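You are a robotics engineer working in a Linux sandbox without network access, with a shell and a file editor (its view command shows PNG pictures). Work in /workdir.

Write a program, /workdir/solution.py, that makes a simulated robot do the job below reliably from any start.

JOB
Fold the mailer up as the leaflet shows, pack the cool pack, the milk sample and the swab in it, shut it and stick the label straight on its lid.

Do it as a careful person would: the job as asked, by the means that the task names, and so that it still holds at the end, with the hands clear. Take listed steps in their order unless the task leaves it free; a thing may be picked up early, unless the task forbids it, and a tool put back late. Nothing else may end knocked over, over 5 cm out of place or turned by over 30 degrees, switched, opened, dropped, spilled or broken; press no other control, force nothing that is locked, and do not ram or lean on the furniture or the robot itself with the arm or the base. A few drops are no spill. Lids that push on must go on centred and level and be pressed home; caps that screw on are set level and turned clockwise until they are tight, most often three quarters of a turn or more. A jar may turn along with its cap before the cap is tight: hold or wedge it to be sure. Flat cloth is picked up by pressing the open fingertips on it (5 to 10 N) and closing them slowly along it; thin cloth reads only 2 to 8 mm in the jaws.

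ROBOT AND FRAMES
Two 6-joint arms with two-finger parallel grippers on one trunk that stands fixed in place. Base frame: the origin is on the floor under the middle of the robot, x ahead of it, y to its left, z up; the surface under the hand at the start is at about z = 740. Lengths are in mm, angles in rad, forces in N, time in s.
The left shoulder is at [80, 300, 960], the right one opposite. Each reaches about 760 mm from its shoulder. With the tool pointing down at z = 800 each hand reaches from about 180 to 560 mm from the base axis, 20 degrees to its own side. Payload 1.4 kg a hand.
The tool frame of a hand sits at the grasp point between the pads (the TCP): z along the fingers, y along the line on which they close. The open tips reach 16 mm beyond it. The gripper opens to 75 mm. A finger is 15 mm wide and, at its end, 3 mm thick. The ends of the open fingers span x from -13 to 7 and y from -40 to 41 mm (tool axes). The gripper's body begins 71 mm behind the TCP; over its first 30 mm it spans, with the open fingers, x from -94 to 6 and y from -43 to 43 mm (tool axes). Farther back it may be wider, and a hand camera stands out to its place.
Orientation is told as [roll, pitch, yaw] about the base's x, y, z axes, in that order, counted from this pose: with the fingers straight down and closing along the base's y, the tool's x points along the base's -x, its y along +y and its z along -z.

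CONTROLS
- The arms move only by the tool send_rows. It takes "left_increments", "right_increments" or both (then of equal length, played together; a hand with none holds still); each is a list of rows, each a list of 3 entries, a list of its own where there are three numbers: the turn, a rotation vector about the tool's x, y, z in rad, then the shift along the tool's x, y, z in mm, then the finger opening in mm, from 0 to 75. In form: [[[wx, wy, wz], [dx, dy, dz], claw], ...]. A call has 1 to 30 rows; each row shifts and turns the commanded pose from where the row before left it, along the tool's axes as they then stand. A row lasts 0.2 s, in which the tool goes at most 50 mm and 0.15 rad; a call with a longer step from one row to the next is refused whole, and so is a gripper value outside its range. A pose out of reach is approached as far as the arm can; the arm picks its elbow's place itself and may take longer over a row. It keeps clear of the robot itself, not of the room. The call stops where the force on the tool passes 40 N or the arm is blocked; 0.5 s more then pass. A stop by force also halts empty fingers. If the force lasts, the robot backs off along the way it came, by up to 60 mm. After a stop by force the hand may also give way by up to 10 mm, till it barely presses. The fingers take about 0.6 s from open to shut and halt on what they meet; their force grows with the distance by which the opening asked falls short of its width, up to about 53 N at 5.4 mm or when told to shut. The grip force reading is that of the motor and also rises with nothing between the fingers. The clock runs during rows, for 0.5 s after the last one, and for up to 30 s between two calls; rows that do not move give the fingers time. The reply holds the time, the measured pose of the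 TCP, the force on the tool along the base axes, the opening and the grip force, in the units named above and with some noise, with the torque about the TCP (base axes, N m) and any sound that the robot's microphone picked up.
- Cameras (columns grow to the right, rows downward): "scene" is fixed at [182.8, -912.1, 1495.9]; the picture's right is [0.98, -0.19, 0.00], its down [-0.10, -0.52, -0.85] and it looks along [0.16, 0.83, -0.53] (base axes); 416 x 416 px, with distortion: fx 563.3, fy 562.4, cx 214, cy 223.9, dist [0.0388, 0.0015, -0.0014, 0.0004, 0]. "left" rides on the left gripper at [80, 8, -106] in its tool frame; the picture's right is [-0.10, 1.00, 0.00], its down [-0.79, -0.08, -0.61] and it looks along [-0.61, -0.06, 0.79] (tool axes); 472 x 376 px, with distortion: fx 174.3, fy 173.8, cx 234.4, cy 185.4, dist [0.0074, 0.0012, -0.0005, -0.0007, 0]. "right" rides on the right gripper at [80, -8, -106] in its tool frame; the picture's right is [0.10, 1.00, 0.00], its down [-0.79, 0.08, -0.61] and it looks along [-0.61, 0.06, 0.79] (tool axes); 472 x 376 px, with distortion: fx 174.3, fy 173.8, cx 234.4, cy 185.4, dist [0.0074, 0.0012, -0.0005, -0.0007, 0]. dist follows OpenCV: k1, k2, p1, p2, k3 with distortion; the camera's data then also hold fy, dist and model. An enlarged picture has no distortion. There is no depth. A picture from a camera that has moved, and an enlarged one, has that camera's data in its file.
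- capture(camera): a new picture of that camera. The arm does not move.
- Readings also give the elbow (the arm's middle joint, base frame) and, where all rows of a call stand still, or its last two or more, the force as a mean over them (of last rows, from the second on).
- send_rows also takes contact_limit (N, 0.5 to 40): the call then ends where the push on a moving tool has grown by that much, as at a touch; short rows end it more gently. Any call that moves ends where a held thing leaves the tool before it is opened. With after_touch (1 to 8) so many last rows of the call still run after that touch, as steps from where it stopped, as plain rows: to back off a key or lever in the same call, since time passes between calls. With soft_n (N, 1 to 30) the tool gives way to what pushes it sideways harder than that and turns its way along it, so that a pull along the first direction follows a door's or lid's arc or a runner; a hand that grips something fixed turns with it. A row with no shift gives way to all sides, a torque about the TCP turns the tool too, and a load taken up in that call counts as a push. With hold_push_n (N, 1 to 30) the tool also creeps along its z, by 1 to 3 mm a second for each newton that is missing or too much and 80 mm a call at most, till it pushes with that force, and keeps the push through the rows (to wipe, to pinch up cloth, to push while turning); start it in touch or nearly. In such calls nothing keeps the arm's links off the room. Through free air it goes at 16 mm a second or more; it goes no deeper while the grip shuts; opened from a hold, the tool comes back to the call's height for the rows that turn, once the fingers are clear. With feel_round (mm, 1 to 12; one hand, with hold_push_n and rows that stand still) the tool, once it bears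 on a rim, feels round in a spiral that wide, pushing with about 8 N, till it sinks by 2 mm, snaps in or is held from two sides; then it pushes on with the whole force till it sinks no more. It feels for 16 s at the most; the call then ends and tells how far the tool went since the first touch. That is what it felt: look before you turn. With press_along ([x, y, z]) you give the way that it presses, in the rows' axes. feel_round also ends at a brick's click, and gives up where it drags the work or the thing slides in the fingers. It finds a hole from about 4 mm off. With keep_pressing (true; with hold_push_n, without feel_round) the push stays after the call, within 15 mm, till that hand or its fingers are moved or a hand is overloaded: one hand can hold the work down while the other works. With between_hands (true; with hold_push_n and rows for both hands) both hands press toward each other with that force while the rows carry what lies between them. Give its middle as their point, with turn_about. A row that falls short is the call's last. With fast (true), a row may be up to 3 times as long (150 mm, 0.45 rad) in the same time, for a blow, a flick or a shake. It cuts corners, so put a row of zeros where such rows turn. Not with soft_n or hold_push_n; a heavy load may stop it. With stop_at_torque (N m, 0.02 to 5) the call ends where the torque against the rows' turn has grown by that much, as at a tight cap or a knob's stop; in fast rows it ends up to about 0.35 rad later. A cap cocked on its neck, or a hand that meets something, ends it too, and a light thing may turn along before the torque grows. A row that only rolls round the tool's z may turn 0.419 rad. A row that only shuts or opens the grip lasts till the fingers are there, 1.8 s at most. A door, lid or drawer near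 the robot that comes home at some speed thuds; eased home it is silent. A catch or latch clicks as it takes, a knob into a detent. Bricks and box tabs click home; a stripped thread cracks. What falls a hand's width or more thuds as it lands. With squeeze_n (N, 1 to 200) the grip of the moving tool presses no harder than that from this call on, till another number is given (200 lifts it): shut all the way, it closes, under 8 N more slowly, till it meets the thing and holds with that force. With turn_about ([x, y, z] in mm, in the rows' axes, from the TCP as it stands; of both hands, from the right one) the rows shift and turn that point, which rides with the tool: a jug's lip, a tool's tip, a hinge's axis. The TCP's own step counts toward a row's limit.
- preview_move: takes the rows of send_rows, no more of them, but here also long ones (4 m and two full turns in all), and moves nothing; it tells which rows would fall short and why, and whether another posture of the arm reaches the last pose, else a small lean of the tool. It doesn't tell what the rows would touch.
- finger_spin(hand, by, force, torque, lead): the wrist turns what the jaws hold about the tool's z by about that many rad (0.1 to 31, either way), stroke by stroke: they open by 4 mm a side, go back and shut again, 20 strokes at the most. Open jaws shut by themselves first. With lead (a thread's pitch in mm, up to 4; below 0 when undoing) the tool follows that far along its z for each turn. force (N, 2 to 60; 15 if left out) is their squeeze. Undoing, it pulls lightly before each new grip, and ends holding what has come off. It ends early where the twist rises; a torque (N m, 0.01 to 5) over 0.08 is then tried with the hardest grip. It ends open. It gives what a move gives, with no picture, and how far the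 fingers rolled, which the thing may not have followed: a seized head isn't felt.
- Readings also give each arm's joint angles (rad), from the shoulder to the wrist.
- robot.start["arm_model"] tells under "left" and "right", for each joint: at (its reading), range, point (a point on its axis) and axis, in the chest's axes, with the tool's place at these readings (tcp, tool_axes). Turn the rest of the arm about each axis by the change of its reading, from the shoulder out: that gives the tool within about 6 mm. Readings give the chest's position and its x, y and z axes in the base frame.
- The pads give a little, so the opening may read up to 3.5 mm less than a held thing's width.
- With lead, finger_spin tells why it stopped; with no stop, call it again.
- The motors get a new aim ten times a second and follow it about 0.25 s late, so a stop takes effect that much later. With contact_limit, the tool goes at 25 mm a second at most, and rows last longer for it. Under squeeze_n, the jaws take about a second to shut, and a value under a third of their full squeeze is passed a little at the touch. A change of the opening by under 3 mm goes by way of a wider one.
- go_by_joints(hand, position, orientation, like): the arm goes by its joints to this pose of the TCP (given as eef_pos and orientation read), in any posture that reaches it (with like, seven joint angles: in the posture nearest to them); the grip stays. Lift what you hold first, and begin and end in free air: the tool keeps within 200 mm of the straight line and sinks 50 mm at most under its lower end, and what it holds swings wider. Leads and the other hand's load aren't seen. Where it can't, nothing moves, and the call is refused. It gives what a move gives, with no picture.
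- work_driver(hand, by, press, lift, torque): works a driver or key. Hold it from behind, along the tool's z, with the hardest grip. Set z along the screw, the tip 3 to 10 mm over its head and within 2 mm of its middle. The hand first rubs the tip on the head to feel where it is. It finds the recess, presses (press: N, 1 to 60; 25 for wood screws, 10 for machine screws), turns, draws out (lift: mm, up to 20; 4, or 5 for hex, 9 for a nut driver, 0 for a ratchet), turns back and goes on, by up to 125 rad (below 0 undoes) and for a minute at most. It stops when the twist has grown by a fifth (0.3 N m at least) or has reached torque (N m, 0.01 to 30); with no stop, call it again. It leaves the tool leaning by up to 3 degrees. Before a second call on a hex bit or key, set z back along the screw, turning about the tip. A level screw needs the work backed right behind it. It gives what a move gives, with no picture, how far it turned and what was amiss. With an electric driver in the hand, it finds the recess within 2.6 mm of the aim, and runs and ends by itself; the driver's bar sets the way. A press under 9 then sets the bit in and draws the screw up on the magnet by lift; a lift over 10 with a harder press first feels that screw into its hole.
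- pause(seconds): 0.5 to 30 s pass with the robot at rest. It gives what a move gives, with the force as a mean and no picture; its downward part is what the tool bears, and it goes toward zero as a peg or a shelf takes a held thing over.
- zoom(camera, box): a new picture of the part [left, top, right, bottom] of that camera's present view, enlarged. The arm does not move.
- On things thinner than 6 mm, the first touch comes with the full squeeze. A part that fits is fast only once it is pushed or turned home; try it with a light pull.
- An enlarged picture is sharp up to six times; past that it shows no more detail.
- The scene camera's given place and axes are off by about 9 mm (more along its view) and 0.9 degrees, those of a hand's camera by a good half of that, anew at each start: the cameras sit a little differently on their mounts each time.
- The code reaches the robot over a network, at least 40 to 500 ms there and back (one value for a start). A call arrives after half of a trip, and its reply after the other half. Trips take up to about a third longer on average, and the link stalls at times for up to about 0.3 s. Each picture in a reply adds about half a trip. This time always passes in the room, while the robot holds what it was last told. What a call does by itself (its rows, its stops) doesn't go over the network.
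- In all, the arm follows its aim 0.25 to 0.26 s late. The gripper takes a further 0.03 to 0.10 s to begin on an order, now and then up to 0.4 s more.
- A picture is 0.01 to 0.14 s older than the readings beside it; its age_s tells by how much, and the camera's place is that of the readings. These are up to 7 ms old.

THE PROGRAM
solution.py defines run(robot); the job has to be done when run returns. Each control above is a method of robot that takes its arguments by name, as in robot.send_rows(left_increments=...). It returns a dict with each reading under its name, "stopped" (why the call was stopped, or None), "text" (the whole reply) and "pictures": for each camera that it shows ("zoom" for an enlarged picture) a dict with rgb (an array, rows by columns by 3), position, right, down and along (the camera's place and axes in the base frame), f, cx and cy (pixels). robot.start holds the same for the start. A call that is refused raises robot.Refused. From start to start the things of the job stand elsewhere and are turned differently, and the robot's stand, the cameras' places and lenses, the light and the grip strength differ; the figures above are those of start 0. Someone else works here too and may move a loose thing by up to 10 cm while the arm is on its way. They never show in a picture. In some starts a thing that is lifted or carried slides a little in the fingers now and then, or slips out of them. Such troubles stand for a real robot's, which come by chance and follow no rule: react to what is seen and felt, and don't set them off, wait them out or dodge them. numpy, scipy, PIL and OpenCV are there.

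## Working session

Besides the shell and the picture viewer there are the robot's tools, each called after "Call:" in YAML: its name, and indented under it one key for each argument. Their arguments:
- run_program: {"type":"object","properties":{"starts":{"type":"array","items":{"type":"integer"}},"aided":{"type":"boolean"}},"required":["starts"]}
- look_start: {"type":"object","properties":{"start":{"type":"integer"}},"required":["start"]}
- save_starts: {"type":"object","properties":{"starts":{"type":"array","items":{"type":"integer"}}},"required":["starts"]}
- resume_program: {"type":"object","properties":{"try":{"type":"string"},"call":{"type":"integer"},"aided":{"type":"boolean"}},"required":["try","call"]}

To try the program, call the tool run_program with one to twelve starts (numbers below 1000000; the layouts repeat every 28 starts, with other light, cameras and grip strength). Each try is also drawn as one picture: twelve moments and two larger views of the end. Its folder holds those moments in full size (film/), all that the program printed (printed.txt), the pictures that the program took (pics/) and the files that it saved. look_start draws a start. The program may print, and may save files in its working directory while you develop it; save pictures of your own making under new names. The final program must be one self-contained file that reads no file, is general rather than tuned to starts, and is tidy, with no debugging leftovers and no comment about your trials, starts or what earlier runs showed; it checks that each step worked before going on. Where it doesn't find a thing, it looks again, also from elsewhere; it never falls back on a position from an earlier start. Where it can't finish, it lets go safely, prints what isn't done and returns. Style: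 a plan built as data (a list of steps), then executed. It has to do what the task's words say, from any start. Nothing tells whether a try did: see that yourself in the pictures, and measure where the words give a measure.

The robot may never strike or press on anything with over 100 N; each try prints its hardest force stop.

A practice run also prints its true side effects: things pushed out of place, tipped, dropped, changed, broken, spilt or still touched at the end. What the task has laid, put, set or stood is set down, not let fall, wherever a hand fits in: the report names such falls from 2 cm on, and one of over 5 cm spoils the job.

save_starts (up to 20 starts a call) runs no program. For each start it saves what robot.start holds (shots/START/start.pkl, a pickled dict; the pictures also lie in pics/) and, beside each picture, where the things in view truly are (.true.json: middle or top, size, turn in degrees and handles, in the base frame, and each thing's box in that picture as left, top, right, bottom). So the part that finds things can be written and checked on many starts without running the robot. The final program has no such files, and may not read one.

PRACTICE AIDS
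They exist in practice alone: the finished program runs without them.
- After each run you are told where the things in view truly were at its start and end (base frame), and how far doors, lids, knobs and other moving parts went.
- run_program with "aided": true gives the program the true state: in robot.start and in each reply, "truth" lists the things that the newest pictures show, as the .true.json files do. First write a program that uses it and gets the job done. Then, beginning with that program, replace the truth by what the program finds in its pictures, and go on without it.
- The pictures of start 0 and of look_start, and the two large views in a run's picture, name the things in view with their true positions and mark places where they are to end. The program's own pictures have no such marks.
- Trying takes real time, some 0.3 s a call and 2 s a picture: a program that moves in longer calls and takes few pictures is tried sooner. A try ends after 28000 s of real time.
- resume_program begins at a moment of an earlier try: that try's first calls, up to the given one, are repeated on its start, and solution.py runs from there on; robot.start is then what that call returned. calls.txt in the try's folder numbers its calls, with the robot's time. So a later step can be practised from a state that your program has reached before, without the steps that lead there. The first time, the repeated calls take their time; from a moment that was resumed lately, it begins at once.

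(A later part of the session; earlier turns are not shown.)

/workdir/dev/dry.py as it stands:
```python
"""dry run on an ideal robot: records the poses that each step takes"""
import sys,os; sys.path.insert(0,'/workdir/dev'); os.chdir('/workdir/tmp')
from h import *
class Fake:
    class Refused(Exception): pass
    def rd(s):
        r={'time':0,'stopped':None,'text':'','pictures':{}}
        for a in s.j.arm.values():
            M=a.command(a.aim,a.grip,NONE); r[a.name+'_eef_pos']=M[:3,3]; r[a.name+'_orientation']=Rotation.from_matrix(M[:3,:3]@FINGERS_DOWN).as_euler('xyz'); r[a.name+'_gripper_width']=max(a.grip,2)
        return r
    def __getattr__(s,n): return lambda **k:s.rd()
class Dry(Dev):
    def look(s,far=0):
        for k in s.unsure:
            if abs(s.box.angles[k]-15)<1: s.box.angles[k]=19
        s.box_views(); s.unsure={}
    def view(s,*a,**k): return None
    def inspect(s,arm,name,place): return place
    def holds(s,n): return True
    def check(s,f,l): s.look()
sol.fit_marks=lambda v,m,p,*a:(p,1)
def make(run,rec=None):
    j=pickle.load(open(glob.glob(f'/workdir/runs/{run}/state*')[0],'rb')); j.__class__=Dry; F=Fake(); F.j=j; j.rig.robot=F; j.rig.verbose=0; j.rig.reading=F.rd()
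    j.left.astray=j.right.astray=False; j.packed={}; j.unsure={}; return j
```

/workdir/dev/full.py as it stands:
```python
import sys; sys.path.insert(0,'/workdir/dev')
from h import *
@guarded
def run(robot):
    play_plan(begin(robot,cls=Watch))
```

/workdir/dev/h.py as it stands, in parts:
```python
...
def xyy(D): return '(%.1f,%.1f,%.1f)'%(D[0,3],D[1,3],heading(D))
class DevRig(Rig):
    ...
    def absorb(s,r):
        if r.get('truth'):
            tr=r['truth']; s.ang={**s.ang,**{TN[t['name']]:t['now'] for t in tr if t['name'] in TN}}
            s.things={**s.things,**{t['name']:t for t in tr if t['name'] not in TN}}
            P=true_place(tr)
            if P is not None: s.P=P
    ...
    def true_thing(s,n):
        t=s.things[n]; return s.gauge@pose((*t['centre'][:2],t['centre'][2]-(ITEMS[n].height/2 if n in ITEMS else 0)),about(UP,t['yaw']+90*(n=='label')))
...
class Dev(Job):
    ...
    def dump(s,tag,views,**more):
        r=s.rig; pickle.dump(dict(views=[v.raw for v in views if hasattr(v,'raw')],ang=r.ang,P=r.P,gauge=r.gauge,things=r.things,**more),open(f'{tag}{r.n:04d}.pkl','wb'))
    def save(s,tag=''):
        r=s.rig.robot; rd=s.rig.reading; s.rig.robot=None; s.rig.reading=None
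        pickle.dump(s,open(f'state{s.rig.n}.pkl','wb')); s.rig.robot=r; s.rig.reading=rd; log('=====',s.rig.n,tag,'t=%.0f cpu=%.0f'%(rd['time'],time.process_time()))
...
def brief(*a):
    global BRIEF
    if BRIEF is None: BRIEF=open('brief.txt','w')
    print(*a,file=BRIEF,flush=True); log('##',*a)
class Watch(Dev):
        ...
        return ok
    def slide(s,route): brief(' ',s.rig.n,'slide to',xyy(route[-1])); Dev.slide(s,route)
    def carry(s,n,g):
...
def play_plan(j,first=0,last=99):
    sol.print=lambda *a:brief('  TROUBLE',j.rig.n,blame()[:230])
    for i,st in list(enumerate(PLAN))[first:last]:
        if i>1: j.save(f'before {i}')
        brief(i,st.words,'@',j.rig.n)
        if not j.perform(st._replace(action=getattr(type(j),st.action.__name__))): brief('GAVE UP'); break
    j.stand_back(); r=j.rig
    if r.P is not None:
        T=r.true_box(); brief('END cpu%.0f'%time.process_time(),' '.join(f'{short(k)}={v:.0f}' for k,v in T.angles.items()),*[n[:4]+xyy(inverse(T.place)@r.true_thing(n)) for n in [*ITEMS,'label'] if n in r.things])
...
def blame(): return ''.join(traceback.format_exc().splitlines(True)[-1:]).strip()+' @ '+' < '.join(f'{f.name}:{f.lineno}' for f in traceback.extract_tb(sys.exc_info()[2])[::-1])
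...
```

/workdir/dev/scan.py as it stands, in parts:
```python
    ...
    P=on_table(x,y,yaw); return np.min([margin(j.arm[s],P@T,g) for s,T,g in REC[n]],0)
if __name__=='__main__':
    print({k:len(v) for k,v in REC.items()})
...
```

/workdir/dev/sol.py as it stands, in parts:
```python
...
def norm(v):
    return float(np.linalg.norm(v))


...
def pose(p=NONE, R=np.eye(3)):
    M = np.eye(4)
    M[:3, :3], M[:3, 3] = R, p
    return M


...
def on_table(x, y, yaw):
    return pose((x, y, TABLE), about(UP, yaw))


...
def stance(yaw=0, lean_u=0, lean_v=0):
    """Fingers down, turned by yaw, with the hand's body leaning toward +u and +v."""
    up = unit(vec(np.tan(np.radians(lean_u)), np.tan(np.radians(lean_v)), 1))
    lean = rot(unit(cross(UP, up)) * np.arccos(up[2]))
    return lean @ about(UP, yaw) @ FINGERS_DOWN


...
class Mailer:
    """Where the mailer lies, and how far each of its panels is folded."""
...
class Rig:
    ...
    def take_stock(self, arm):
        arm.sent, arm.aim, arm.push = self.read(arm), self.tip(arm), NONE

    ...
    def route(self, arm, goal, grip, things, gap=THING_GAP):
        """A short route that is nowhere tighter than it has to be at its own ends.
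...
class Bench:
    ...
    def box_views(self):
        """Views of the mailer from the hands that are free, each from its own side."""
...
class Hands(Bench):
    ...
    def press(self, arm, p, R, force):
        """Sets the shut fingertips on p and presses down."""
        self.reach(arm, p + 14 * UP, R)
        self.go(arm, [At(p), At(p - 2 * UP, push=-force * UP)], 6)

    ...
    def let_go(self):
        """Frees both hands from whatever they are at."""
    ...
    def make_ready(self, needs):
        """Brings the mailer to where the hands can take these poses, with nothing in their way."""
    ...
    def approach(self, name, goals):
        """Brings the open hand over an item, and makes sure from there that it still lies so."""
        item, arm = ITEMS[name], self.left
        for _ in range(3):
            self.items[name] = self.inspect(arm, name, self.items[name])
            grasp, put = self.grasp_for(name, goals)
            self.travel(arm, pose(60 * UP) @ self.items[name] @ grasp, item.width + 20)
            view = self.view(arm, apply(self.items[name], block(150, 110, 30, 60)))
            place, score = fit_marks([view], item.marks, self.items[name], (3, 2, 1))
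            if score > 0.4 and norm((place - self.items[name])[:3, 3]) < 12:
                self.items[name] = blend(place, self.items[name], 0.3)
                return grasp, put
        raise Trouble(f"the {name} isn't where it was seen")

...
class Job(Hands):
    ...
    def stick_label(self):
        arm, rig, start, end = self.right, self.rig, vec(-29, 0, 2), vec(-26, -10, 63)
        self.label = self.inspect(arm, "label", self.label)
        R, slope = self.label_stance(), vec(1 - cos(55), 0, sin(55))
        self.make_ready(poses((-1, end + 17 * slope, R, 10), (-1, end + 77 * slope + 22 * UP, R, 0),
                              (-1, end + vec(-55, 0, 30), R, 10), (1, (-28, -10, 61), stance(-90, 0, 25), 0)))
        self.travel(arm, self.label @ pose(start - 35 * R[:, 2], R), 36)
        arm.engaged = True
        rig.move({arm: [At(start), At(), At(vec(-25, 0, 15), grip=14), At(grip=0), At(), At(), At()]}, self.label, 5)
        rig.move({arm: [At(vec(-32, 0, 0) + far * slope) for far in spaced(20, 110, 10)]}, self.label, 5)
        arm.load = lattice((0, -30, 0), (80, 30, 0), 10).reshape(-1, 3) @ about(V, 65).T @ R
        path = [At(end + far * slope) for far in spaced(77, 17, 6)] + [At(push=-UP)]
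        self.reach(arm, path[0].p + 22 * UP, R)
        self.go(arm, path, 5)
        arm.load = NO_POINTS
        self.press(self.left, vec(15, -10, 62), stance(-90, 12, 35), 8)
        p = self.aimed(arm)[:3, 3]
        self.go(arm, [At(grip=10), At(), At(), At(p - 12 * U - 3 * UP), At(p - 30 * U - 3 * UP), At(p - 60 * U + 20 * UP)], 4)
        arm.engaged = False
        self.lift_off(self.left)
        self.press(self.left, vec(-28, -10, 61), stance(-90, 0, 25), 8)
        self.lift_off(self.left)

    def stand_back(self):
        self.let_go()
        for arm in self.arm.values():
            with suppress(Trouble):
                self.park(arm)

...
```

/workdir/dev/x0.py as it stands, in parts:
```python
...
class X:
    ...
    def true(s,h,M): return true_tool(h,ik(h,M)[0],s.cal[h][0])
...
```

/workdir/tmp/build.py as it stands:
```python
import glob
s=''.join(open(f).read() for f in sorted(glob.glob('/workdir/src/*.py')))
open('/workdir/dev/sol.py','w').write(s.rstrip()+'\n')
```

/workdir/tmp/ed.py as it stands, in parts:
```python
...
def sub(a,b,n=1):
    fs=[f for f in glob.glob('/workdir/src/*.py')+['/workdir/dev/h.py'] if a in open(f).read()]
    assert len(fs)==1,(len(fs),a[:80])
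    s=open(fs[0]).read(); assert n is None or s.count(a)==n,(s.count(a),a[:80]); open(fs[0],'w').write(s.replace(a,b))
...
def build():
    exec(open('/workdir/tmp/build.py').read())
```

```bash
cd /workdir && cat src/a_geometry.py src/c_mailer.py; cat tmp/ed.py
```

```text
"""Fold a mailer, pack it, shut it and label it.

Lengths are in mm, forces in N, angles in degrees unless they are joint angles or
rotation vectors.  The mailer's frame has its origin on the table under the middle of
the floor panel, u toward the lid, v to the left and z up.
"""
import re
from collections import namedtuple
from contextlib import suppress

import cv2
import numpy as np
from scipy.ndimage import gaussian_filter, gaussian_filter1d, map_coordinates
from scipy.optimize import least_squares
from scipy.spatial import cKDTree
from scipy.spatial.transform import Rotation


class Trouble(Exception):
    """Something did not go as the step needs it."""


class NoRoute(Trouble):
    """A hand can't get there from where it is."""


# ---------------------------------------------------------------- geometry

def vec(*values):
    return np.array(values, float)


U, V, UP, NONE = vec(1, 0, 0), vec(0, 1, 0), vec(0, 0, 1), vec(0, 0, 0)
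TABLE = 740.0


def sin(degrees):
    return np.sin(np.radians(degrees))


def cos(degrees):
    return np.cos(np.radians(degrees))


def wrap(degrees, period=360):
    return (degrees + period / 2) % period - period / 2


def norm(v):
    return float(np.linalg.norm(v))


def unit(v):
    return v / np.maximum(np.linalg.norm(v, axis=-1, keepdims=True), 1e-9)


def cross(a, b):
    ahead, behind = [1, 2, 0], [2, 0, 1]
    return a[..., ahead] * b[..., behind] - a[..., behind] * b[..., ahead]


def rot(rotvec):
    return cv2.Rodrigues(np.asarray(rotvec, float))[0]


def rotvec_of(R):
    return Rotation.from_matrix(R).as_rotvec()


def about(axis, degrees):
    return rot(axis * np.radians(degrees))


def pose(p=NONE, R=np.eye(3)):
    M = np.eye(4)
    M[:3, :3], M[:3, 3] = R, p
    return M


def inverse(M):
    return pose(-M[:3, 3] @ M[:3, :3], M[:3, :3].T)


def apply(M, points):
    return np.asarray(points, float) @ M[:3, :3].T + M[:3, 3]


def twist(x):
    return pose(x[3:6], rot(x[:3]))


def blend(A, B, t):
    turn = rotvec_of(A[:3, :3].T @ B[:3, :3])
    return pose(A[:3, 3] * (1 - t) + B[:3, 3] * t, A[:3, :3] @ rot(turn * t))


def on_table(x, y, yaw):
    return pose((x, y, TABLE), about(UP, yaw))


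def heading(M):
    return np.degrees(np.arctan2(M[1, 0], M[0, 0]))


FINGERS_DOWN = np.diag([-1.0, 1, -1])


def stance(yaw=0, lean_u=0, lean_v=0):
    """Fingers down, turned by yaw, with the hand's body leaning toward +u and +v."""
    up = unit(vec(np.tan(np.radians(lean_u)), np.tan(np.radians(lean_v)), 1))
    lean = rot(unit(cross(UP, up)) * np.arccos(up[2]))
    return lean @ about(UP, yaw) @ FINGERS_DOWN


def spaced(a, b, step):
    """Points from a to b, both included, at most step apart."""
    return np.linspace(a, b, int(np.ceil(norm(np.subtract(b, a)) / step)) + 1)


def lattice(low, high, step):
    """A grid of points over a rectangle or a box, indexed like its axes."""
    axes = (np.arange(a, b + step / 2, step) for a, b in zip(low, high))
    return np.stack(np.meshgrid(*axes, indexing="ij"), -1)


def within(polygon, points):
    """Which of the points lie in the polygon."""
    a, b = polygon, np.roll(polygon, -1, 0)
    x, y = points[:, :1], points[:, 1:2]
    slope = (b[:, 0] - a[:, 0]) / (b[:, 1] - a[:, 1] + 1e-9)
    crossed = ((a[:, 1] > y) != (b[:, 1] > y)) & (x < a[:, 0] + (y - a[:, 1]) * slope)
    return crossed.sum(1) % 2 == 1


def sleeve(sections, step):
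    """Points on a solid given by rectangles (z, x0, x1, y0, y1)."""
    points = []
    for lower, upper in zip(sections, sections[1:]):
        for z, x0, x1, y0, y1 in spaced(lower, upper, step):
            corners = np.array([(x0, y0, z), (x1, y0, z), (x1, y1, z), (x0, y1, z)])
            points += [spaced(a, b, step) for a, b in zip(corners, np.roll(corners, 1, 0))]
    for z, x0, x1, y0, y1 in (sections[0], sections[-1]):
        points += [spaced((x0, y, z), (x1, y, z), step) for y in spaced(y0, y1, step)]
    return np.vstack(points)


def block(length, width, height, step=10):
    """Points on a box that stands on the origin."""
    return sleeve([(z, -length / 2, length / 2, -width / 2, width / 2) for z in (0, height)], step)


# ---------------------------------------------------------------- the mailer

CARD = 2.8
CREASE_STIFFNESS = 0.026   # N mm for each mm of crease and each degree from its rest

Panel = namedtuple("Panel", "parent hinge out crease outline")


def mirrored(half):
    return half + [(u, -v) for u, v in reversed(half) if v]


def blank_panels():
    """Each panel as it lies in the flat blank; it folds up about hinge, across out."""
    notch = [(-109, 0), (-110.5, 5.5), (-114.5, 9.5), (-120, 11)]
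    tuck_corner = [(273, 76), (281, 74.5), (288, 70), (292.5, 63), (294, 55)]
    panels = {
        "floor": (None, NONE, U, 0, mirrored([(-59, 90.6), (59, 90.6)])),
        "front": ("floor", -59 * U, -U, 177, mirrored(notch + [(-120, 88.5), (-59, 88.5)])),
        "back": ("floor", 59 * U, U, 177, mirrored([(59, 88.5), (120, 88.5)])),
        "lid": ("back", 120 * U, U, 162, mirrored([(120, 81), (235, 81)])),
        "tuck": ("lid", 235 * U, U, 152, mirrored([(235, 76)] + tuck_corner))}
    ear = [(62, 87.6), (118, 87.6), (116, 119), (101.5, 143.5), (66, 143.5), (62, 139.5)]
    wing = [(124.5, 79.5), (126.5, 90), (131, 99), (141, 110), (156, 122), (175, 132.5),
            (213.5, 132.5), (231, 79.5)]
    for s in (1, -1):
        for name, parent, u, v, crease, outline in [
                ("front ear", "front", -90, 87.6, 56, [(-u, v) for u, v in ear]),
                ("back ear", "back", 90, 87.6, 56, ear),
                ("wing", "lid", 185, 79.5, 106, wing),
                ("outer", "floor", 0, 90.6, 122, [(-61, 90.6), (61, 90.6), (61, 151.3), (-61, 151.3)]),
                ("top", ("outer", s), 0, 151.3, 122, [(-59, 151.3), (59, 151.3), (57, 158.8), (-57, 158.8)]),
                ("inner", ("top", s), 0, 158.8, 114, [(-57, 158.8), (57, 158.8), (54, 219.5), (-54, 219.5)])]:
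            panels[name, s] = (parent, vec(u, v * s, 0), V * s, crease, [(u, v * s) for u, v in outline])
    return {name: Panel(parent, hinge + UP * CARD / 2, out, crease, np.array(outline, float))
            for name, (parent, hinge, out, crease, outline) in panels.items()}


PANELS = blank_panels()
NAMES = list(PANELS)


def lineage(name):
    """A panel and those whose folding moves it."""
    return [name] + lineage(PANELS[name].parent) if name else []


def offspring(name):
    """A panel and those that its folding moves."""
    return [other for other in NAMES if name in lineage(other)]


def strip(s):
    """The three panels that are rolled into the double wall on side s."""
    return [("outer", s), ("top", s), ("inner", s)]


# The folds in which a strip's three panels stay by themselves.
STRIP_LIFTED = [(0, top, inner) for top in range(0, 25, 4) for inner in (2, 12, 22) if top + inner < 36]
STRIP_SPRUNG = [(outer, *curl) for outer in range(5, 66, 5) for curl in ((15, 3), (30, 5), (42, 35), (50, 62))]
STRIP_LOCKED = (90, 90, 90)


def title(name):
    return name if isinstance(name, str) else ("left " if name[1] > 0 else "right ") + name[0]


def panel_points(outline, step=8):
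    grid = lattice(outline.min(0) + step / 2, outline.max(0), step).reshape(-1, 2)
    rim = [spaced(a, b, step) for a, b in zip(outline, np.roll(outline, 1, 0))]
    flat = np.vstack([grid[within(outline, grid)]] + rim)
    return np.c_[flat, np.full(len(flat), CARD / 2)]


def blank_chart():
    """The number of the panel at each millimetre of the flat blank, counted from (-300, -300)."""
    chart = np.full((601, 601), -1, np.int32)
    for number, panel in enumerate(PANELS.values()):
        cv2.fillPoly(chart, [(panel.outline[:, ::-1] + 300).round().astype(np.int32)], number)
    return chart


def panel_at(points, chart=blank_chart()):
    cells = (np.nan_to_num(points[..., :2]) + 300.5).clip(0, 600).astype(int)
    return chart[cells[..., 0], cells[..., 1]]


def blank_rims(step=7):
    """Points along the sides of all panels: the panel's number, the point and the way outward."""
    rims = []
    for number, panel in enumerate(PANELS.values()):
        for a, b in zip(panel.outline, np.roll(panel.outline, 1, 0)):
            out = unit(b - a)[::-1] * (1, -1)
            out = -out if within(panel.outline, np.array([(a + b) / 2 + out]))[0] else out
            count = int(norm(b - a) / step)
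            rims += [(number, *(a + (b - a) * (i + 0.5) / count), CARD / 2, *out, 0) for i in range(count)]
    rims = np.array(rims)
    return rims[:, 0].astype(int), rims[:, 1:4], rims[:, 4:]


# The edges that an eye can see: each one's panel, its point, the way across it in the
# eye's view, and whether it has something other than the mailer behind it.
Edges = namedtuple("Edges", "panel point across lone")


class Mailer:
    """Where the mailer lies, and how far each of its panels is folded."""

    POINTS = {name: panel_points(panel.outline) for name, panel in PANELS.items()}
    RIMS = blank_rims()
    MOVED_BY = np.array([[hinge in lineage(name) for hinge in NAMES] for name in NAMES])

    def __init__(self, place, angles=None):
        self.place = place
        self.angles = dict.fromkeys(PANELS, 0.0) | (angles or {})

    def bent(self, angles):
        return Mailer(self.place, self.angles | angles)

    def fold(self, name):
        panel = PANELS[name]
        R = about(cross(panel.out, UP), self.angles[name])
        return pose(panel.hinge - R @ panel.hinge, R)

    def frame(self, name):
        """Takes a point of the flat blank on this panel to the mailer's frame."""
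        return self.frame(PANELS[name].parent) @ self.fold(name) if PANELS[name].parent else np.eye(4)

    def frames(self):
        """The frames of all panels, on the table."""
        frames = {None: self.place}
        for name, panel in PANELS.items():
            frames[name] = frames[panel.parent] @ self.fold(name)
        return np.array([frames[name] for name in NAMES])

    def points(self, panels=NAMES):
        return np.vstack([apply(frame, self.POINTS[name]) for frame, name in zip(self.frames(), NAMES) if name in panels])

    def footprint(self, height):
        """Points of the mailer, in its own frame, that are lower than height."""
        points = apply(inverse(self.place), self.points()[::3])
        return points[points[:, 2] < height]

    def edges(self, eye, frames=None, panels=NAMES):
        frames = self.frames() if frames is None else frames
        chosen = np.isin(self.RIMS[0], [NAMES.index(name) for name in panels])
        panel, flat, out = (column[chosen] for column in self.RIMS)
        point, out = (np.einsum("nij,nj->ni", frames[panel, :3, :3], v) for v in (flat, out))
        point, normal = point + frames[panel, :3, 3], frames[panel, :3, 2]
        facing = (unit(eye - point) * normal).sum(1)
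        point += normal * np.sign(facing)[:, None] * CARD / 2
        across = unit(cross(cross(normal, out), point - eye))
        across *= np.sign((across * out).sum(1))[:, None]
        depths = depth_along(frames, eye, point + 3 * across)
        behind, depth = depths.argmin(0), depths.min(0)
        flush = (depth < 8) & ((frames[behind, :3, 2] * normal).sum(1) > cos(25))
        keep = (depth > -5) & ~flush & (abs(facing) > 0.12)
        return Edges(panel[keep], point[keep], across[keep], np.isinf(depth[keep]))


def depth_along(frames, eye, points):
    """For each panel and point: how far beyond the point the ray from eye meets the panel."""
    rays = unit(points - eye) @ frames[:, :3, :3]
    start = (eye - frames[:, None, :3, 3]) @ frames[:, :3, :3]
    far = (CARD / 2 - start[..., 2]) / (rays[..., 2] + 1e-12)
    met = (panel_at(start + far[..., None] * rays) == np.arange(len(frames))[:, None]) & (far > 0)
    return np.where(met, far - np.linalg.norm(points - eye, axis=1), np.inf)
import sys,glob
def sub(a,b,n=1):
    fs=[f for f in glob.glob('/workdir/src/*.py')+['/workdir/dev/h.py'] if a in open(f).read()]
    assert len(fs)==1,(len(fs),a[:80])
    s=open(fs[0]).read(); assert n is None or s.count(a)==n,(s.count(a),a[:80]); open(fs[0],'w').write(s.replace(a,b))
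def method(name,new):
    """replace a def (by exact 'def name(' ) with new text"""
    import re
    fs=[f for f in glob.glob('/workdir/src/*.py') if re.search(r'^ {0,4}def '+name+r'\(',open(f).read(),re.M)]
    assert len(fs)==1,(fs,name)
    L=open(fs[0]).read().split('\n'); i=[k for k,l in enumerate(L) if re.match(r' {0,4}def '+name+r'\(',l)]; assert len(i)==1,i; i=i[0]
    ind=len(L[i])-len(L[i].lstrip()); j=i+1
    while j<len(L) and (not L[j].strip() or len(L[j])-len(L[j].lstrip())>ind): j+=1
    while not L[j-1].strip(): j-=1
    new=new.strip('\n')
    L[i:j+(0 if new else 1)]=new.split('\n') if new else []; open(fs[0],'w').write('\n'.join(L))
def build():
    exec(open('/workdir/tmp/build.py').read())
```

```bash
cd /workdir && ls runs/070_start7/pics | tr '\n' ' ' | cut -c1-1500; echo; sed -n '/17 pack the swab/,/18 fold/p' runs/070_start7/log.txt | cut -c1-170 | head -30; sed -n '/22 stick/,$p' runs/070_start7/log.txt | cut -c1-170; grep -n -i "zoom" runs/070_start7/calls.txt | sed -n '1,200p' | tail -32 | cut -c1-100
```

```text
424_zoom.json 424_zoom.png 452_zoom.json 452_zoom.png 453_zoom.json 453_zoom.png 456_zoom.json 456_zoom.png 460_zoom.json 460_zoom.png 471_zoom.json 471_zoom.png 474_zoom.json 474_zoom.png 488_zoom.json 488_zoom.png 489_zoom.json 489_zoom.png 492_zoom.json 492_zoom.png 495_zoom.json 495_zoom.png 512_zoom.json 512_zoom.png 513_zoom.json 513_zoom.png 516_zoom.json 516_zoom.png 519_zoom.json 519_zoom.png 522_zoom.json 522_zoom.png 525_zoom.json 525_zoom.png 528_zoom.json 528_zoom.png 532_zoom.json 532_zoom.png 537_zoom.json 537_zoom.png 538_zoom.json 538_zoom.png 541_zoom.json 541_zoom.png 544_zoom.json 544_zoom.png 547_zoom.json 547_zoom.png 550_zoom.json 550_zoom.png 553_zoom.json 553_zoom.png 556_zoom.json 556_zoom.png 562_zoom.json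 562_zoom.png 563_zoom.json 563_zoom.png 566_zoom.json 566_zoom.png 569_zoom.json 569_zoom.png 572_zoom.json 572_zoom.png 575_zoom.json 575_zoom.png 578_zoom.json 578_zoom.png 581_zoom.json 581_zoom.png 595_zoom.json 595_zoom.png 596_zoom.json 596_zoom.png 612_zoom.json 612_zoom.png 613_zoom.json 613_zoom.png 628_zoom.json 628_zoom.png 629_zoom.json 629_zoom.png 645_zoom.json 645_zoom.png 646_zoom.json 646_zoom.png 662_zoom.json 662_zoom.png 663_zoom.json 663_zoom.png 666_zoom.json 666_zoom.png 680_zoom.json 680_zoom.png 681_zoom.json 681_zoom.png 696_zoom.json 696_zoom.png 697_zoom.json 697_zoom.png 

## 17 pack the swab @ 457
## 460 inspect swab (1.8,-1.3,1.5) moved 3
## 466 inspect swab (1.8,-1.3,0.5) moved 0
## 472 inspect swab (1.7,-2.3,1.5) moved 1
## TROUBLE 475 sol.Trouble: the swab isn't where it was seen @ approach:1610 < carry:1619 < carry:114 < pack:1832 < perform:1964
## 481 look (-1.3,-2.0,0.5) drift2 | err tuck+10 lfe-8 lbe-11 lo-4 ro-5 
## 484 inspect swab (0.7,-1.3,0.5) moved 1
## 490 inspect swab (1.7,-1.3,0.5) moved 1
## 496 inspect swab (1.7,-1.3,0.5) moved 0
## TROUBLE 499 sol.Trouble: the swab isn't where it was seen @ approach:1610 < carry:1619 < carry:114 < pack:1832 < perform:1964
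## 505 look (-0.6,-2.1,0.7) drift2 | err tuck+10 lfe-8 lbe-10 lo-5 rfe-4 ro-7 
## 508 inspect swab (0.7,-1.3,1.5) moved 1
## 514 inspect swab (1.7,-2.3,1.5) moved 1
## 520 inspect swab (1.7,-2.3,1.5) moved 0
524 carry l[84 344 6]e[-5 -4 1]g18.2 | 
525 carry l[89 345 29]e[-0 -2 -1]g18.2 | 
528 carry l[10 -28 36]e[0 -2 0]g18.3 | 
529 carry l[9 -26 26]e[-1 -0 -1]g18.3 | 
530 carry l[12 -28 28]e[2 -2 1]g27.6 | 
531 carry l[11 -27 84]e[1 -1 -1]g27.6 | 
## 531 carried swab (366.3,-6.1,-45.4) err (-4.7,-3.2,4.9) tilt 0
## 537 look (-1.2,-1.6,0.5) drift2 | err tuck+10 lfe-8 lbe-9 lo-6 rfe-5 ro-7 
===== 537 before 18 t=1054 cpu=53
## 18 fold the lid's left wing @ 537
## 22 stick the label on the lid @ 601
## 604 inspect label (-2.7,-0.4,-0.5) moved 0
## 604 slide to (380.0,0.0,20.0)
607 press l[1 67 60]e[1 1 -3] | 
610 press r[2 -70 61]e[2 -4 -2] | 
611 slide l[-4 50 60]e[2 -1 -3] r[53 -71 62]e[8 -0 -1] | M(20,-7,17) 
## 619 look (-1.8,-0.6,0.4) drift3 | err lfe-8 lbe-9 rfe-8 
## 619 slide to (380.0,0.0,20.0)
622 press l[1 68 60]e[1 2 -3] | M(2,0,-0) 
625 press r[2 -69 62]e[2 -3 -1] | 
626 slide l[-10 66 60]e[-3 2 -3] r[12 -69 62]e[7 -2 -1] | M(-1,-1,5) 
## 634 look (-1.3,-0.5,0.4) drift0 | err lfe-8 lbe-9 rfe-8 
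637 stick_label r[-188 -357 92]e[-1 1 2] | 
638 stick_label r[-147 -364 166]e[0 1 1] | 
641 stick_label r[-18 -10 79]e[1 0 2] | M(-4,-0,-0) 
644 press l[15 -10 63]e[-0 -0 3]d20 | M(-4,-0,-0) 
645 stick_label r[-80 -10 96]e[-1 0 -1]g10.1 | M(-5,-1,0) 
651 press l[-28 -9 60]e[0 1 1]d17 | M(-5,-1,0) 
## END cpu67 floor=0 front=86 back=85 lid=98 tuck=81 lfe=90 lbe=90 lw=96 lo=90 lt=88 li=92 rfe=90 rbe=90 rw=92 ro=90 rt=92 ri=87 cool(5.1,-30.0,0.1) milk(4.6,36.1,-174.9)
475:475 936.7 s zoom
480:480 944.1 s zoom
481:481 944.7 s zoom
484:484 950.9 s zoom
487:487 958.5 s zoom
490:490 962.8 s zoom
493:493 969.9 s zoom
496:496 974.2 s zoom
499:499 981.6 s zoom
504:504 989.0 s zoom
505:505 989.6 s zoom
508:508 995.8 s zoom
511:511 1003.5 s zoom
514:514 1007.9 s zoom
517:517 1015.1 s zoom
520:520 1019.4 s zoom
523:523 1027.1 s zoom
536:536 1054.9 s zoom
537:537 1055.5 s zoom
552:552 1102.6 s zoom
553:553 1103.1 s zoom
568:568 1149.0 s zoom
569:569 1149.6 s zoom
584:584 1193.8 s zoom
585:585 1194.5 s zoom
600:600 1238.2 s zoom
601:601 1238.7 s zoom
604:604 1244.3 s zoom
618:618 1266.8 s zoom
619:619 1267.4 s zoom
633:633 1287.5 s zoom
634:634 1288.1 s zoom
```

```bash
cd /workdir && cat > tmp/mont.py <<'E'
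import sys,cv2,numpy as np
out,cols,*fs=sys.argv[1:]; cols=int(cols)
ims=[cv2.resize(cv2.imread(f),(420,335)) for f in fs]
for im,f in zip(ims,fs): cv2.putText(im,f.split('/')[-1][:12],(4,14),0,.5,(0,255,255),1)
while len(ims)%cols: ims.append(ims[0]*0)
cv2.imwrite(out,np.vstack([np.hstack(ims[i:i+cols]) for i in range(0,len(ims),cols)]))
E
P=runs/070_start7/pics; python tmp/mont.py tmp/m.png 3 $P/{516,519,525,581,595,596}_zoom.png
```

```text
(no output)
```

View /workdir/tmp/m.png

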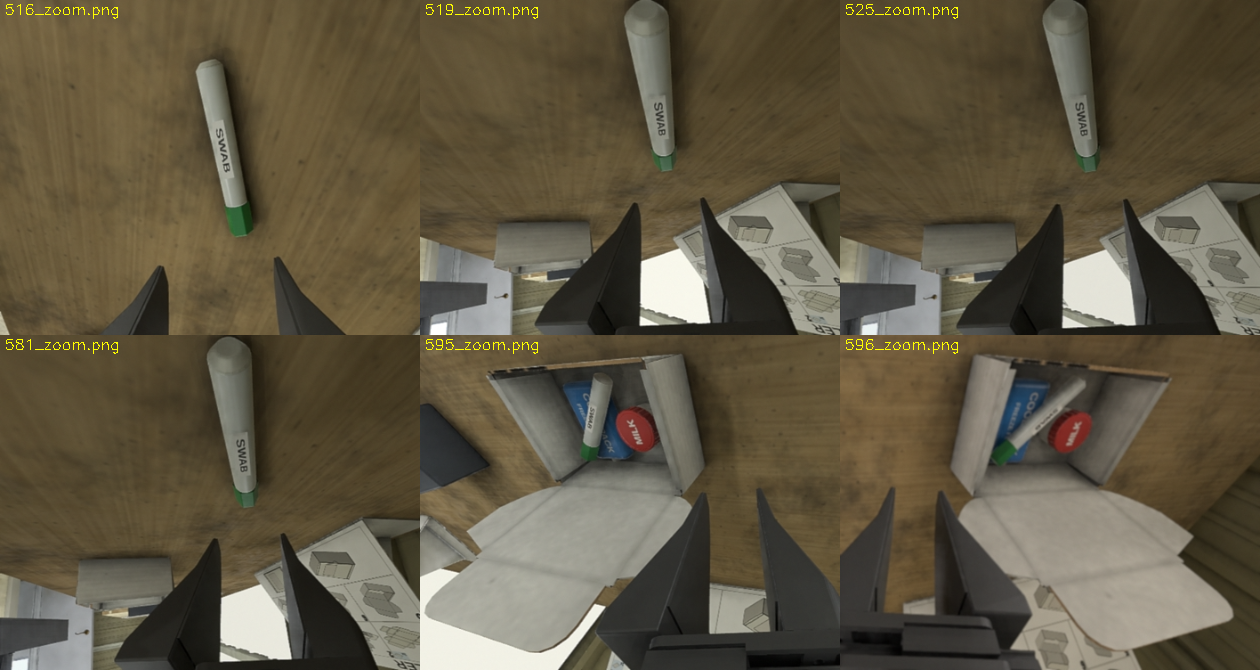

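```bash
cd /workdir && ls tmp/*.png | head -80 | tr '\n' ' '; ls runs | head -12 | tr '\n' ' '; ls runs/001*/pics runs/002*/pics 2>/dev/null| grep png | head -40 | tr '\n' ' '; python - <<'E'
import json,glob
for f in glob.glob('/workdir/shots/0/pics/*true.json')[:1]:
    for t in json.load(open(f)):
        if 'label' in t['name'] or 'goal' in str(t): print(str(t)[:400])
E
```

```text
tmp/blank.png tmp/m.png tmp/m1.png tmp/m2.png 004_start5 005_start15 006_start14 006_start15 007_start10 007_start12 007_start19 007_start22 008_start10 008_start12 008_start19 008_start22 Traceback (most recent call last):
  File "<stdin>", line 4, in <module>
TypeError: string indices must be integers, not 'str'
```

```bash
cd /workdir && ls runs | tr '\n' ' ' | cut -c1-400; ls pics | head; ls runs/00[4-5]*/pics | grep png | head -30 | tr '\n' ' '; du -sh runs; df -h . | tail -1; cat > tmp/e.py <<'E'
from ed import *
sub("if score > 0.4 and norm((place - self.items[name])","if score > 0.2 and norm((place - self.items[name])")
build()
E
cd tmp && python e.py; cd ..; python - <<'E'
import cv2,glob
im=cv2.imread('/workdir/runs/070_start7/pics/516_zoom.png'); print(im.shape)
print(sorted(glob.glob('/workdir/runs/070_start7/film/*')))
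E
```

```text
004_start5 005_start15 006_start14 006_start15 007_start10 007_start12 007_start19 007_start22 008_start10 008_start12 008_start19 008_start22 009_start10 010_start10 011_start22 012_start10 012_start12 012_start22 013_start12 013_start22 014_start12 014_start22 015_start12 015_start22 016_start12 016_start22 017_start12 017_start22 018_start12 018_start22 019_start12 019_start22 020_start22 021_s
3.4G	runs
/dev/vda        252G  4.9G   77G   7% /
(376, 472, 3)
['/workdir/runs/070_start7/film/00_715s.png', '/workdir/runs/070_start7/film/01_755s.png', '/workdir/runs/070_start7/film/02_798s.png', '/workdir/runs/070_start7/film/03_841s.png', '/workdir/runs/070_start7/film/04_887s.png', '/workdir/runs/070_start7/film/05_936s.png', '/workdir/runs/070_start7/film/06_1041s.png', '/workdir/runs/070_start7/film/07_1097s.png', '/workdir/runs/070_start7/film/08_1157s.png', '/workdir/runs/070_start7/film/09_1221s.png', '/workdir/runs/070_start7/film/10_1285s.png', '/workdir/runs/070_start7/film/11_1345s.png']ls: cannot access 'runs/00[4-5]*/pics': No such file or directory
```

```bash
cd /workdir && cat > solution.py <<'E'
import cv2
def run(robot):
    p=robot.zoom(camera='scene',box=[270,30,416,200])['pictures']['zoom']['rgb']
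    cv2.imwrite('leaf.png',cv2.resize(p[...,::-1],None,fx=2,fy=2,interpolation=cv2.INTER_CUBIC))
E
```

```text
(no output)
```

Call:
run_program:
  starts: [7]
  aided: true

```text
start 7: the program ran to its end; ended at 1 s after 1 calls; force stops 0; side effects: none; picture: runs/071_start7/film.png
truly, at the start (base frame, mm): mailer middle [392.0, -43.0, 741.0], turned -83.0 degrees; cool pack middle [525.0, 230.0, 750.0], turned 53.0 degrees; mailer inside top [396.0, -42.0, 743.0], turned -83.0 degrees; milk sample middle [261.0, 276.0, 757.0], turned -55.0 degrees; swab middle [453.0, 373.0, 748.0], turned -63.0 degrees; label middle [358.0, -398.0, 815.0], turned -78.0 degrees; mailer left inner wall middle [369.0, 145.0, 741.0], turned to 0.0 degrees (shut 90.0, open 0.0); mailer left wall top middle [373.0, 112.0, 741.0], turned to 0.0 degrees (shut 90.0, open 0.0); mailer front wall middle [303.0, -53.0, 741.0], turned to 0.0 degrees (shut 90.0, open 0.0); mailer left outer wall middle [377.0, 78.0, 741.0], turned to -0.0 degrees (shut 90.0, open 0.0); mailer right front ear middle [318.0, -166.0, 741.0], turned to -0.0 degrees (shut 90.0, open 0.0); mailer left front ear middle [291.0, 60.0, 741.0], turned to -0.0 degrees (shut 90.0, open 0.0); mailer left back ear middle [466.0, 81.0, 741.0], turned to 0.0 degrees (shut 90.0, open 0.0); mailer right outer wall middle [406.0, -163.0, 741.0], turned to -0.0 degrees (shut 90.0, open 0.0); mailer right wall top middle [411.0, -197.0, 741.0], turned to 0.0 degrees (shut 90.0, open 0.0); mailer right inner wall middle [415.0, -230.0, 741.0], turned to 0.0 degrees (shut 90.0, open 0.0)
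truly, at the end (base frame, mm): mailer middle [392.0, -43.0, 741.0], turned -83.0 degrees; cool pack middle [525.0, 230.0, 750.0], turned 53.0 degrees; mailer inside top [396.0, -42.0, 743.0], turned -83.0 degrees; milk sample middle [261.0, 276.0, 757.0], turned -55.0 degrees; swab middle [453.0, 373.0, 748.0], turned -63.0 degrees; label middle [358.0, -398.0, 815.0], turned -78.0 degrees; mailer left inner wall middle [369.0, 145.0, 741.0], turned to 0.0 degrees (shut 90.0, open 0.0); mailer left wall top middle [373.0, 112.0, 741.0], turned to 0.0 degrees (shut 90.0, open 0.0); mailer front wall middle [303.0, -53.0, 741.0], turned to 0.0 degrees (shut 90.0, open 0.0); mailer left outer wall middle [377.0, 78.0, 741.0], turned to -0.0 degrees (shut 90.0, open 0.0); mailer right front ear middle [318.0, -166.0, 741.0], turned to -0.0 degrees (shut 90.0, open 0.0); mailer left front ear middle [291.0, 60.0, 741.0], turned to -0.0 degrees (shut 90.0, open 0.0); mailer left back ear middle [466.0, 81.0, 741.0], turned to 0.0 degrees (shut 90.0, open 0.0); mailer right outer wall middle [406.0, -163.0, 741.0], turned to -0.0 degrees (shut 90.0, open 0.0); mailer right wall top middle [411.0, -197.0, 741.0], turned to 0.0 degrees (shut 90.0, open 0.0); mailer right inner wall middle [415.0, -230.0, 741.0], turned to 0.0 degrees (shut 90.0, open 0.0)
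truly, parts that move: mailer left inner wall turns from 90 (shut) to 0 (open) degrees: 0 at the start, 0 to 0 on the way, 0 at the end; mailer left wall top turns from 90 (shut) to 0 (open) degrees: 0 at the start, 0 to 0 on the way, 0 at the end; mailer front wall turns from 90 (shut) to 0 (open) degrees: 0 at the start, 0 to 0 on the way, 0 at the end; mailer left outer wall turns from 90 (shut) to 0 (open) degrees: -0 at the start, -0 to -0 on the way, -0 at the end; mailer right front ear turns from 90 (shut) to 0 (open) degrees: -0 at the start, -0 to -0 on the way, -0 at the end; mailer left front ear turns from 90 (shut) to 0 (open) degrees: -0 at the start, -0 to -0 on the way, -0 at the end; mailer left back ear turns from 90 (shut) to 0 (open) degrees: 0 at the start, 0 to 0 on the way, 0 at the end; mailer right outer wall turns from 90 (shut) to 0 (open) degrees: -0 at the start, -0 to -0 on the way, -0 at the end
```

View /workdir/runs/071_start7/leaf.png

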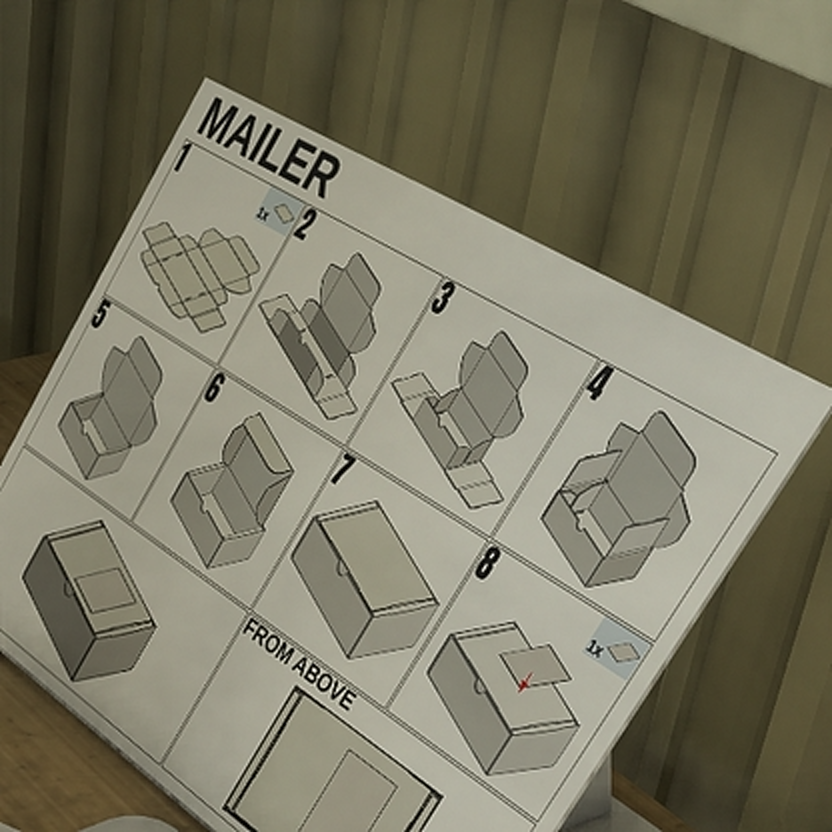

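```bash
cd /workdir && cat tmp/ready.py; ls tmp/*.py | tr '\n' ' '; nproc
```

```text
import sys; sys.path.insert(0,'/workdir/dev')
from dry import *
for s in sys.argv[1:]:
    j=make('055_start'+s); r=j.rig; j.items={n:r.true_thing(n) for n in ITEMS}; j.label=r.true_thing('label'); j.edge={'18':200,'2':120,'20':200,'22':250,'25':250,'9':300}[s]
    j.leaflet=r.gauge@on_table(*{'18':(688,15),'2':(585,-164),'20':(683,-171),'22':(735,-50),'25':(735,-9),'9':(787,-65)}[s],0); out=[]
    s0=Job.slide; c0=Job.carry
    def slide(j,route): s0(j,route); print('   slide',xyy(route[-1]),end='')
    def carry(j,n,g): c0(j,n,g); print('   carry',n,xyy(j.items[n]),end='')
    Dry.slide=slide; Dry.carry=carry; t=time.time(); print('\n==',s,xyy(j.box.place),end='')
    for st in PLAN[2:int(os.environ.get('N',99))]:
        try:
            if st.needs: j.make_ready(st.needs)
            P=j.box.place; st.action(j,*st.arguments)
            if P is not j.box.place: print('   moved in',st.words[:12],xyy(j.box.place),end='')
        except Trouble: print('\n',st.words,blame()[:200]); break
    print('\n cpu',round(time.time()-t))
tmp/a.py tmp/b.py tmp/beam.py tmp/build.py tmp/c.py tmp/cover.py tmp/d.py tmp/e.py tmp/ed.py tmp/k.py tmp/keys.py tmp/lay.py tmp/mont.py tmp/ready.py tmp/sv.py tmp/t1.py tmp/t2.py tmp/t3.py tmp/t4.py tmp/t5.py tmp/t6.py tmp/top.py tmp/tr.py tmp/v.py 2
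```

```bash
cd /workdir && cat dev/dry.py; cat tmp/lay.py; python tmp/lay.py | cut -c1-200; cat tmp/tr.py tmp/br.sh; ls -d runs/055* runs/059* | tr '\n' ' '
```

```text
"""dry run on an ideal robot: records the poses that each step takes"""
import sys,os; sys.path.insert(0,'/workdir/dev'); os.chdir('/workdir/tmp')
from h import *
class Fake:
    class Refused(Exception): pass
    def rd(s):
        r={'time':0,'stopped':None,'text':'','pictures':{}}
        for a in s.j.arm.values():
            M=a.command(a.aim,a.grip,NONE); r[a.name+'_eef_pos']=M[:3,3]; r[a.name+'_orientation']=Rotation.from_matrix(M[:3,:3]@FINGERS_DOWN).as_euler('xyz'); r[a.name+'_gripper_width']=max(a.grip,2)
        return r
    def __getattr__(s,n): return lambda **k:s.rd()
class Dry(Dev):
    def look(s,far=0):
        for k in s.unsure:
            if abs(s.box.angles[k]-15)<1: s.box.angles[k]=19
        s.box_views(); s.unsure={}
    def view(s,*a,**k): return None
    def inspect(s,arm,name,place): return place
    def holds(s,n): return True
    def check(s,f,l): s.look()
sol.fit_marks=lambda v,m,p,*a:(p,1)
def make(run,rec=None):
    j=pickle.load(open(glob.glob(f'/workdir/runs/{run}/state*')[0],'rb')); j.__class__=Dry; F=Fake(); F.j=j; j.rig.robot=F; j.rig.verbose=0; j.rig.reading=F.rd()
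    j.left.astray=j.right.astray=False; j.packed={}; j.unsure={}; return j
import sys,glob,pickle,json; sys.path.insert(0,'/workdir/dev'); sys.path.insert(0,'/workdir/tmp')
from x0 import *
from mont import mont
S=4.2; X0,X1,Y0,Y1=60,900,-640,560
def px(P): P=np.atleast_2d(P); return np.c_[(Y1-P[:,1])/S,(X1-P[:,0])/S].round().astype(np.int32)
ims=[];L={}
for k in range(28):
    s=pickle.load(open(f'shots/{k}/start.pkl','rb')); th={}
    for f in glob.glob(f'shots/{k}/pics/*.true.json'):
        for t in json.load(open(f))['things']: th[t['name']]=t
    L[k]=th
    ys=np.arange(Y1,Y0,-S); xs=np.arange(X1,X0,-S); P=np.stack([*np.meshgrid(xs,ys,indexing='ij'),np.full((len(xs),len(ys)),740.)],-1)
    im=np.zeros(P.shape,'u1')
    for c in['scene']:
        cam=Cam(s['pictures'][c]); q=cam.project(P).astype('f4'); w=cv2.remap(cam.rgb[:,:,::-1],q[...,0],q[...,1],cv2.INTER_LINEAR); im=np.ascontiguousarray(w)
    im=cv2.convertScaleAbs(im,alpha=1.4)
    B=truth_pose(list(th.values()))
    cv2.polylines(im,[px(OUT@B[:2,:2].T+B[:2,3])],True,(0,255,0))
    cv2.polylines(im,[px(OUT+[370,0])],True,(255,255,0))
    for n,sz,col in[('cool pack',(94,50),(255,0,0)),('milk sample',(46,46),(0,0,255)),('swab',(113,20),(0,255,255)),('label',(60,90),(255,0,255))]:
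        if n in th:
            t=th[n]; R=Rz(np.radians(t['yaw']))[:2,:2]; b=np.array([[1,1],[1,-1],[-1,-1],[-1,1]])/2
            cv2.polylines(im,[px(b*t['size'][:2]@R.T+t['centre'][:2])],True,col)
            if n=='label': cv2.polylines(im,[px((b*[120,118]+[0,38])@R.T+t['centre'][:2])],True,col)
    ims.append(im)
mont(ims,6,1,'tmp/m1.png',list(range(28)))
pickle.dump(L,open('tmp/layouts.pkl','wb'))
print(set(n for t in L.values() for n in t if not n.startswith('mailer')))
"""only what went wrong"""
import sys,glob,re,os,time
for d in sys.argv[1:]:
  for f in sorted(glob.glob(f'/workdir/runs/{d}*/brief.txt'),key=lambda f:int(f.split('start')[-1].split('/')[0])):
    out=[]; step=''; slides=0; n=0
    for l in open(f):
        l=re.sub(r'\.0\b','',l.strip()); m=re.match(r'(\d+) [a-z].* @ (\d+)$',l)
        if m and not l.startswith('TROUBLE'): step=m[1]; n=m[2]; continue
        if 'slide to' in l: slides+=1
        if l.startswith('TROUBLE'):
            l=re.sub(r'sol\.\w+: |the |:\d+| < (move|go|both|play|perform|check\w*|travel)(?=:)|; the commanded.*one\)|a move ended early ','',l[8:]); l=l.replace('@ play','@').replace(' < ','<'); out.append(f'#{step} {l[:110]}')
        elif 'FIX' in l or 'UNSURE' in l or l.startswith('CRASH'): out.append(f'#{step} '+re.sub(' +',' ',l)[:200 if 'CRASH' in l else 90])
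        elif l.startswith('END'): out.append(l if 'GAVE' not in ''.join(out) else l[:10])
        elif l.startswith('GAVE'): out.append('GAVE UP')
    o2=[]
    for o in out:
        if not o2 or re.sub(r'\d+','',o)!=re.sub(r'\d+','',o2[-1].rstrip('+')): o2.append(o)
        else: o2[-1]+='+'
    print('==',f.split('/')[-2],time.strftime('%H:%M',time.gmtime(os.path.getmtime(f))),f'last#{step}@{n} slides{slides}:',' ; '.join(o2))
#!/bin/bash
# compact brief
for d in "$@"; do for f in /workdir/runs/$d*/brief.txt; do echo "== $(basename $(dirname $f))"; sed -e 's/sol.Trouble: //; s/sol.NoRoute: //; s/ < perform:[0-9]*//; s/ | err *$//; s/^  *//; s/\.0\b//g' -e 's/^\([0-9]*\) [a-z].* @ \([0-9]*\)$/#\1@\2/' $f | cut -c1-200 | awk '/^#/{printf "\n%s ",$0;next}{printf "%s; ",$0}END{print ""}'; done; done
runs/055_start18 runs/055_start2 runs/055_start20 runs/055_start22 runs/055_start25 runs/055_start9 runs/059_start0 runs/059_start1 runs/059_start13 runs/059_start19 runs/059_start25 runs/059_start3 runs/059_start4 runs/059_start5 runs/059_start7 runs/059_start9 Traceback (most recent call last):
  File "/workdir/tmp/lay.py", line 3, in <module>
    from mont import mont
  File "/workdir/tmp/mont.py", line 2, in <module>
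    out,cols,*fs=sys.argv[1:]; cols=int(cols)
    ^^^^^^^^^^^^
ValueError: not enough values to unpack (expected at least 2, got 0)
```

```bash
cd /workdir && cat > tmp/e.py <<'E'
from ed import *
sub("vec(-29, 0, 2), vec(-26, -10, 63)","vec(-29, 0, 2), vec(-35, -13, 63)")
sub("(1, (-28, -10, 61), stance(-90, 0, 25), 0)))","(1, (-33, -13, 61), stance(-90, 0, 25), 0)))")
sub("self.press(self.left, vec(15, -10, 62), stance(-90, 12, 35), 8)","self.press(self.left, vec(10, -13, 62), stance(-90, 12, 35), 8)")
sub("self.press(self.left, vec(-28, -10, 61), stance(-90, 0, 25), 8)","self.press(self.left, vec(-33, -13, 61), stance(-90, 0, 25), 8)")
sub("    j.stand_back(); r=j.rig","    j.save('end')\n    if last>50: j.final_views()\n    j.stand_back(); r=j.rig")
sub("    def slide(s,route): brief(","    def final_views(s):\n        with suppress(Trouble): s.let_go(); s.dump('final',s.box_views(),box=s.box)\n    def slide(s,route): brief(")
build()
E
cd tmp && python e.py; cd ..; cat > tmp/ready.py <<'E'
import sys; sys.path.insert(0,'/workdir/dev')
from dry import *
L=pickle.load(open('/workdir/tmp/layouts.pkl','rb'))
EDGE={k:e for e,ks in {100:[2],150:[1,4,5,13,24,26,27],200:[0,7,10,11,12,17,18,19,20,21],250:[3,6,8,14,15,22,23,25],300:[9,16]}.items() for k in ks}
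LY={18:15,2:-164,20:-171,22:-50,25:-9,9:-65}
def layout(s):
    j=make('055_start22'); r=j.rig; r.gauge=np.eye(4); r.things={}; r.absorb({'truth':list(L[s].values())}); j.box=Mailer(r.P)
    for a in j.arm.values(): a.faults=FAULTS_USUAL.copy(); a.aim=pose((330,300*a.side,950),stance())
    r.reading=r.robot.rd()
    for a in j.arm.values(): r.take_stock(a)
    j.items={n:r.true_thing(n) for n in ITEMS}; j.label=r.true_thing('label'); j.edge=EDGE[s]; j.leaflet=on_table(j.edge+485,LY.get(s,-80),0); return j
if __name__=='__main__':
  for s in map(int,sys.argv[1:]):
    try: j=layout(s)
    except KeyError as e: print('==',s,'missing',e); continue
    s0=Job.slide; c0=Job.carry; cur=[0]
    def slide(j,route): s0(j,route); print(f' #{cur[0]}S'+re.sub(r'\.\d','',xyy(route[-1])),end='')
    def carry(j,n,g):
        c0(j,n,g)
        if j.items[n][2,3]<741: print(f' #{cur[0]}C',n[:4],end='')
    Dry.slide=slide; Dry.carry=carry; t=time.process_time(); print('==',s,'e',j.edge,re.sub(r'\.\d','',xyy(j.box.place)),end='')
    for cur[0],st in list(enumerate(PLAN))[2:int(os.environ.get('N',99))]:
        try:
            if st.needs: j.make_ready(st.needs)
            P=j.box.place; st.action(j,*st.arguments)
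            if P is not j.box.place: print(f' #{cur[0]}M'+re.sub(r'\.\d','',xyy(j.box.place)),end='')
        except Trouble: print(f'\n    FAIL #{cur[0]}',re.sub(r':\d+','',blame())[4:150],end=''); break
    print(' cpu',round(time.process_time()-t),flush=True)
E
cp dev/full.py solution.py; (export OMP_NUM_THREADS=1 OPENBLAS_NUM_THREADS=1; nice python tmp/ready.py $(seq 0 27) > tmp/ready.txt 2>&1 &) ; sleep 45; cat tmp/ready.txt
```

```text
(no output)
```

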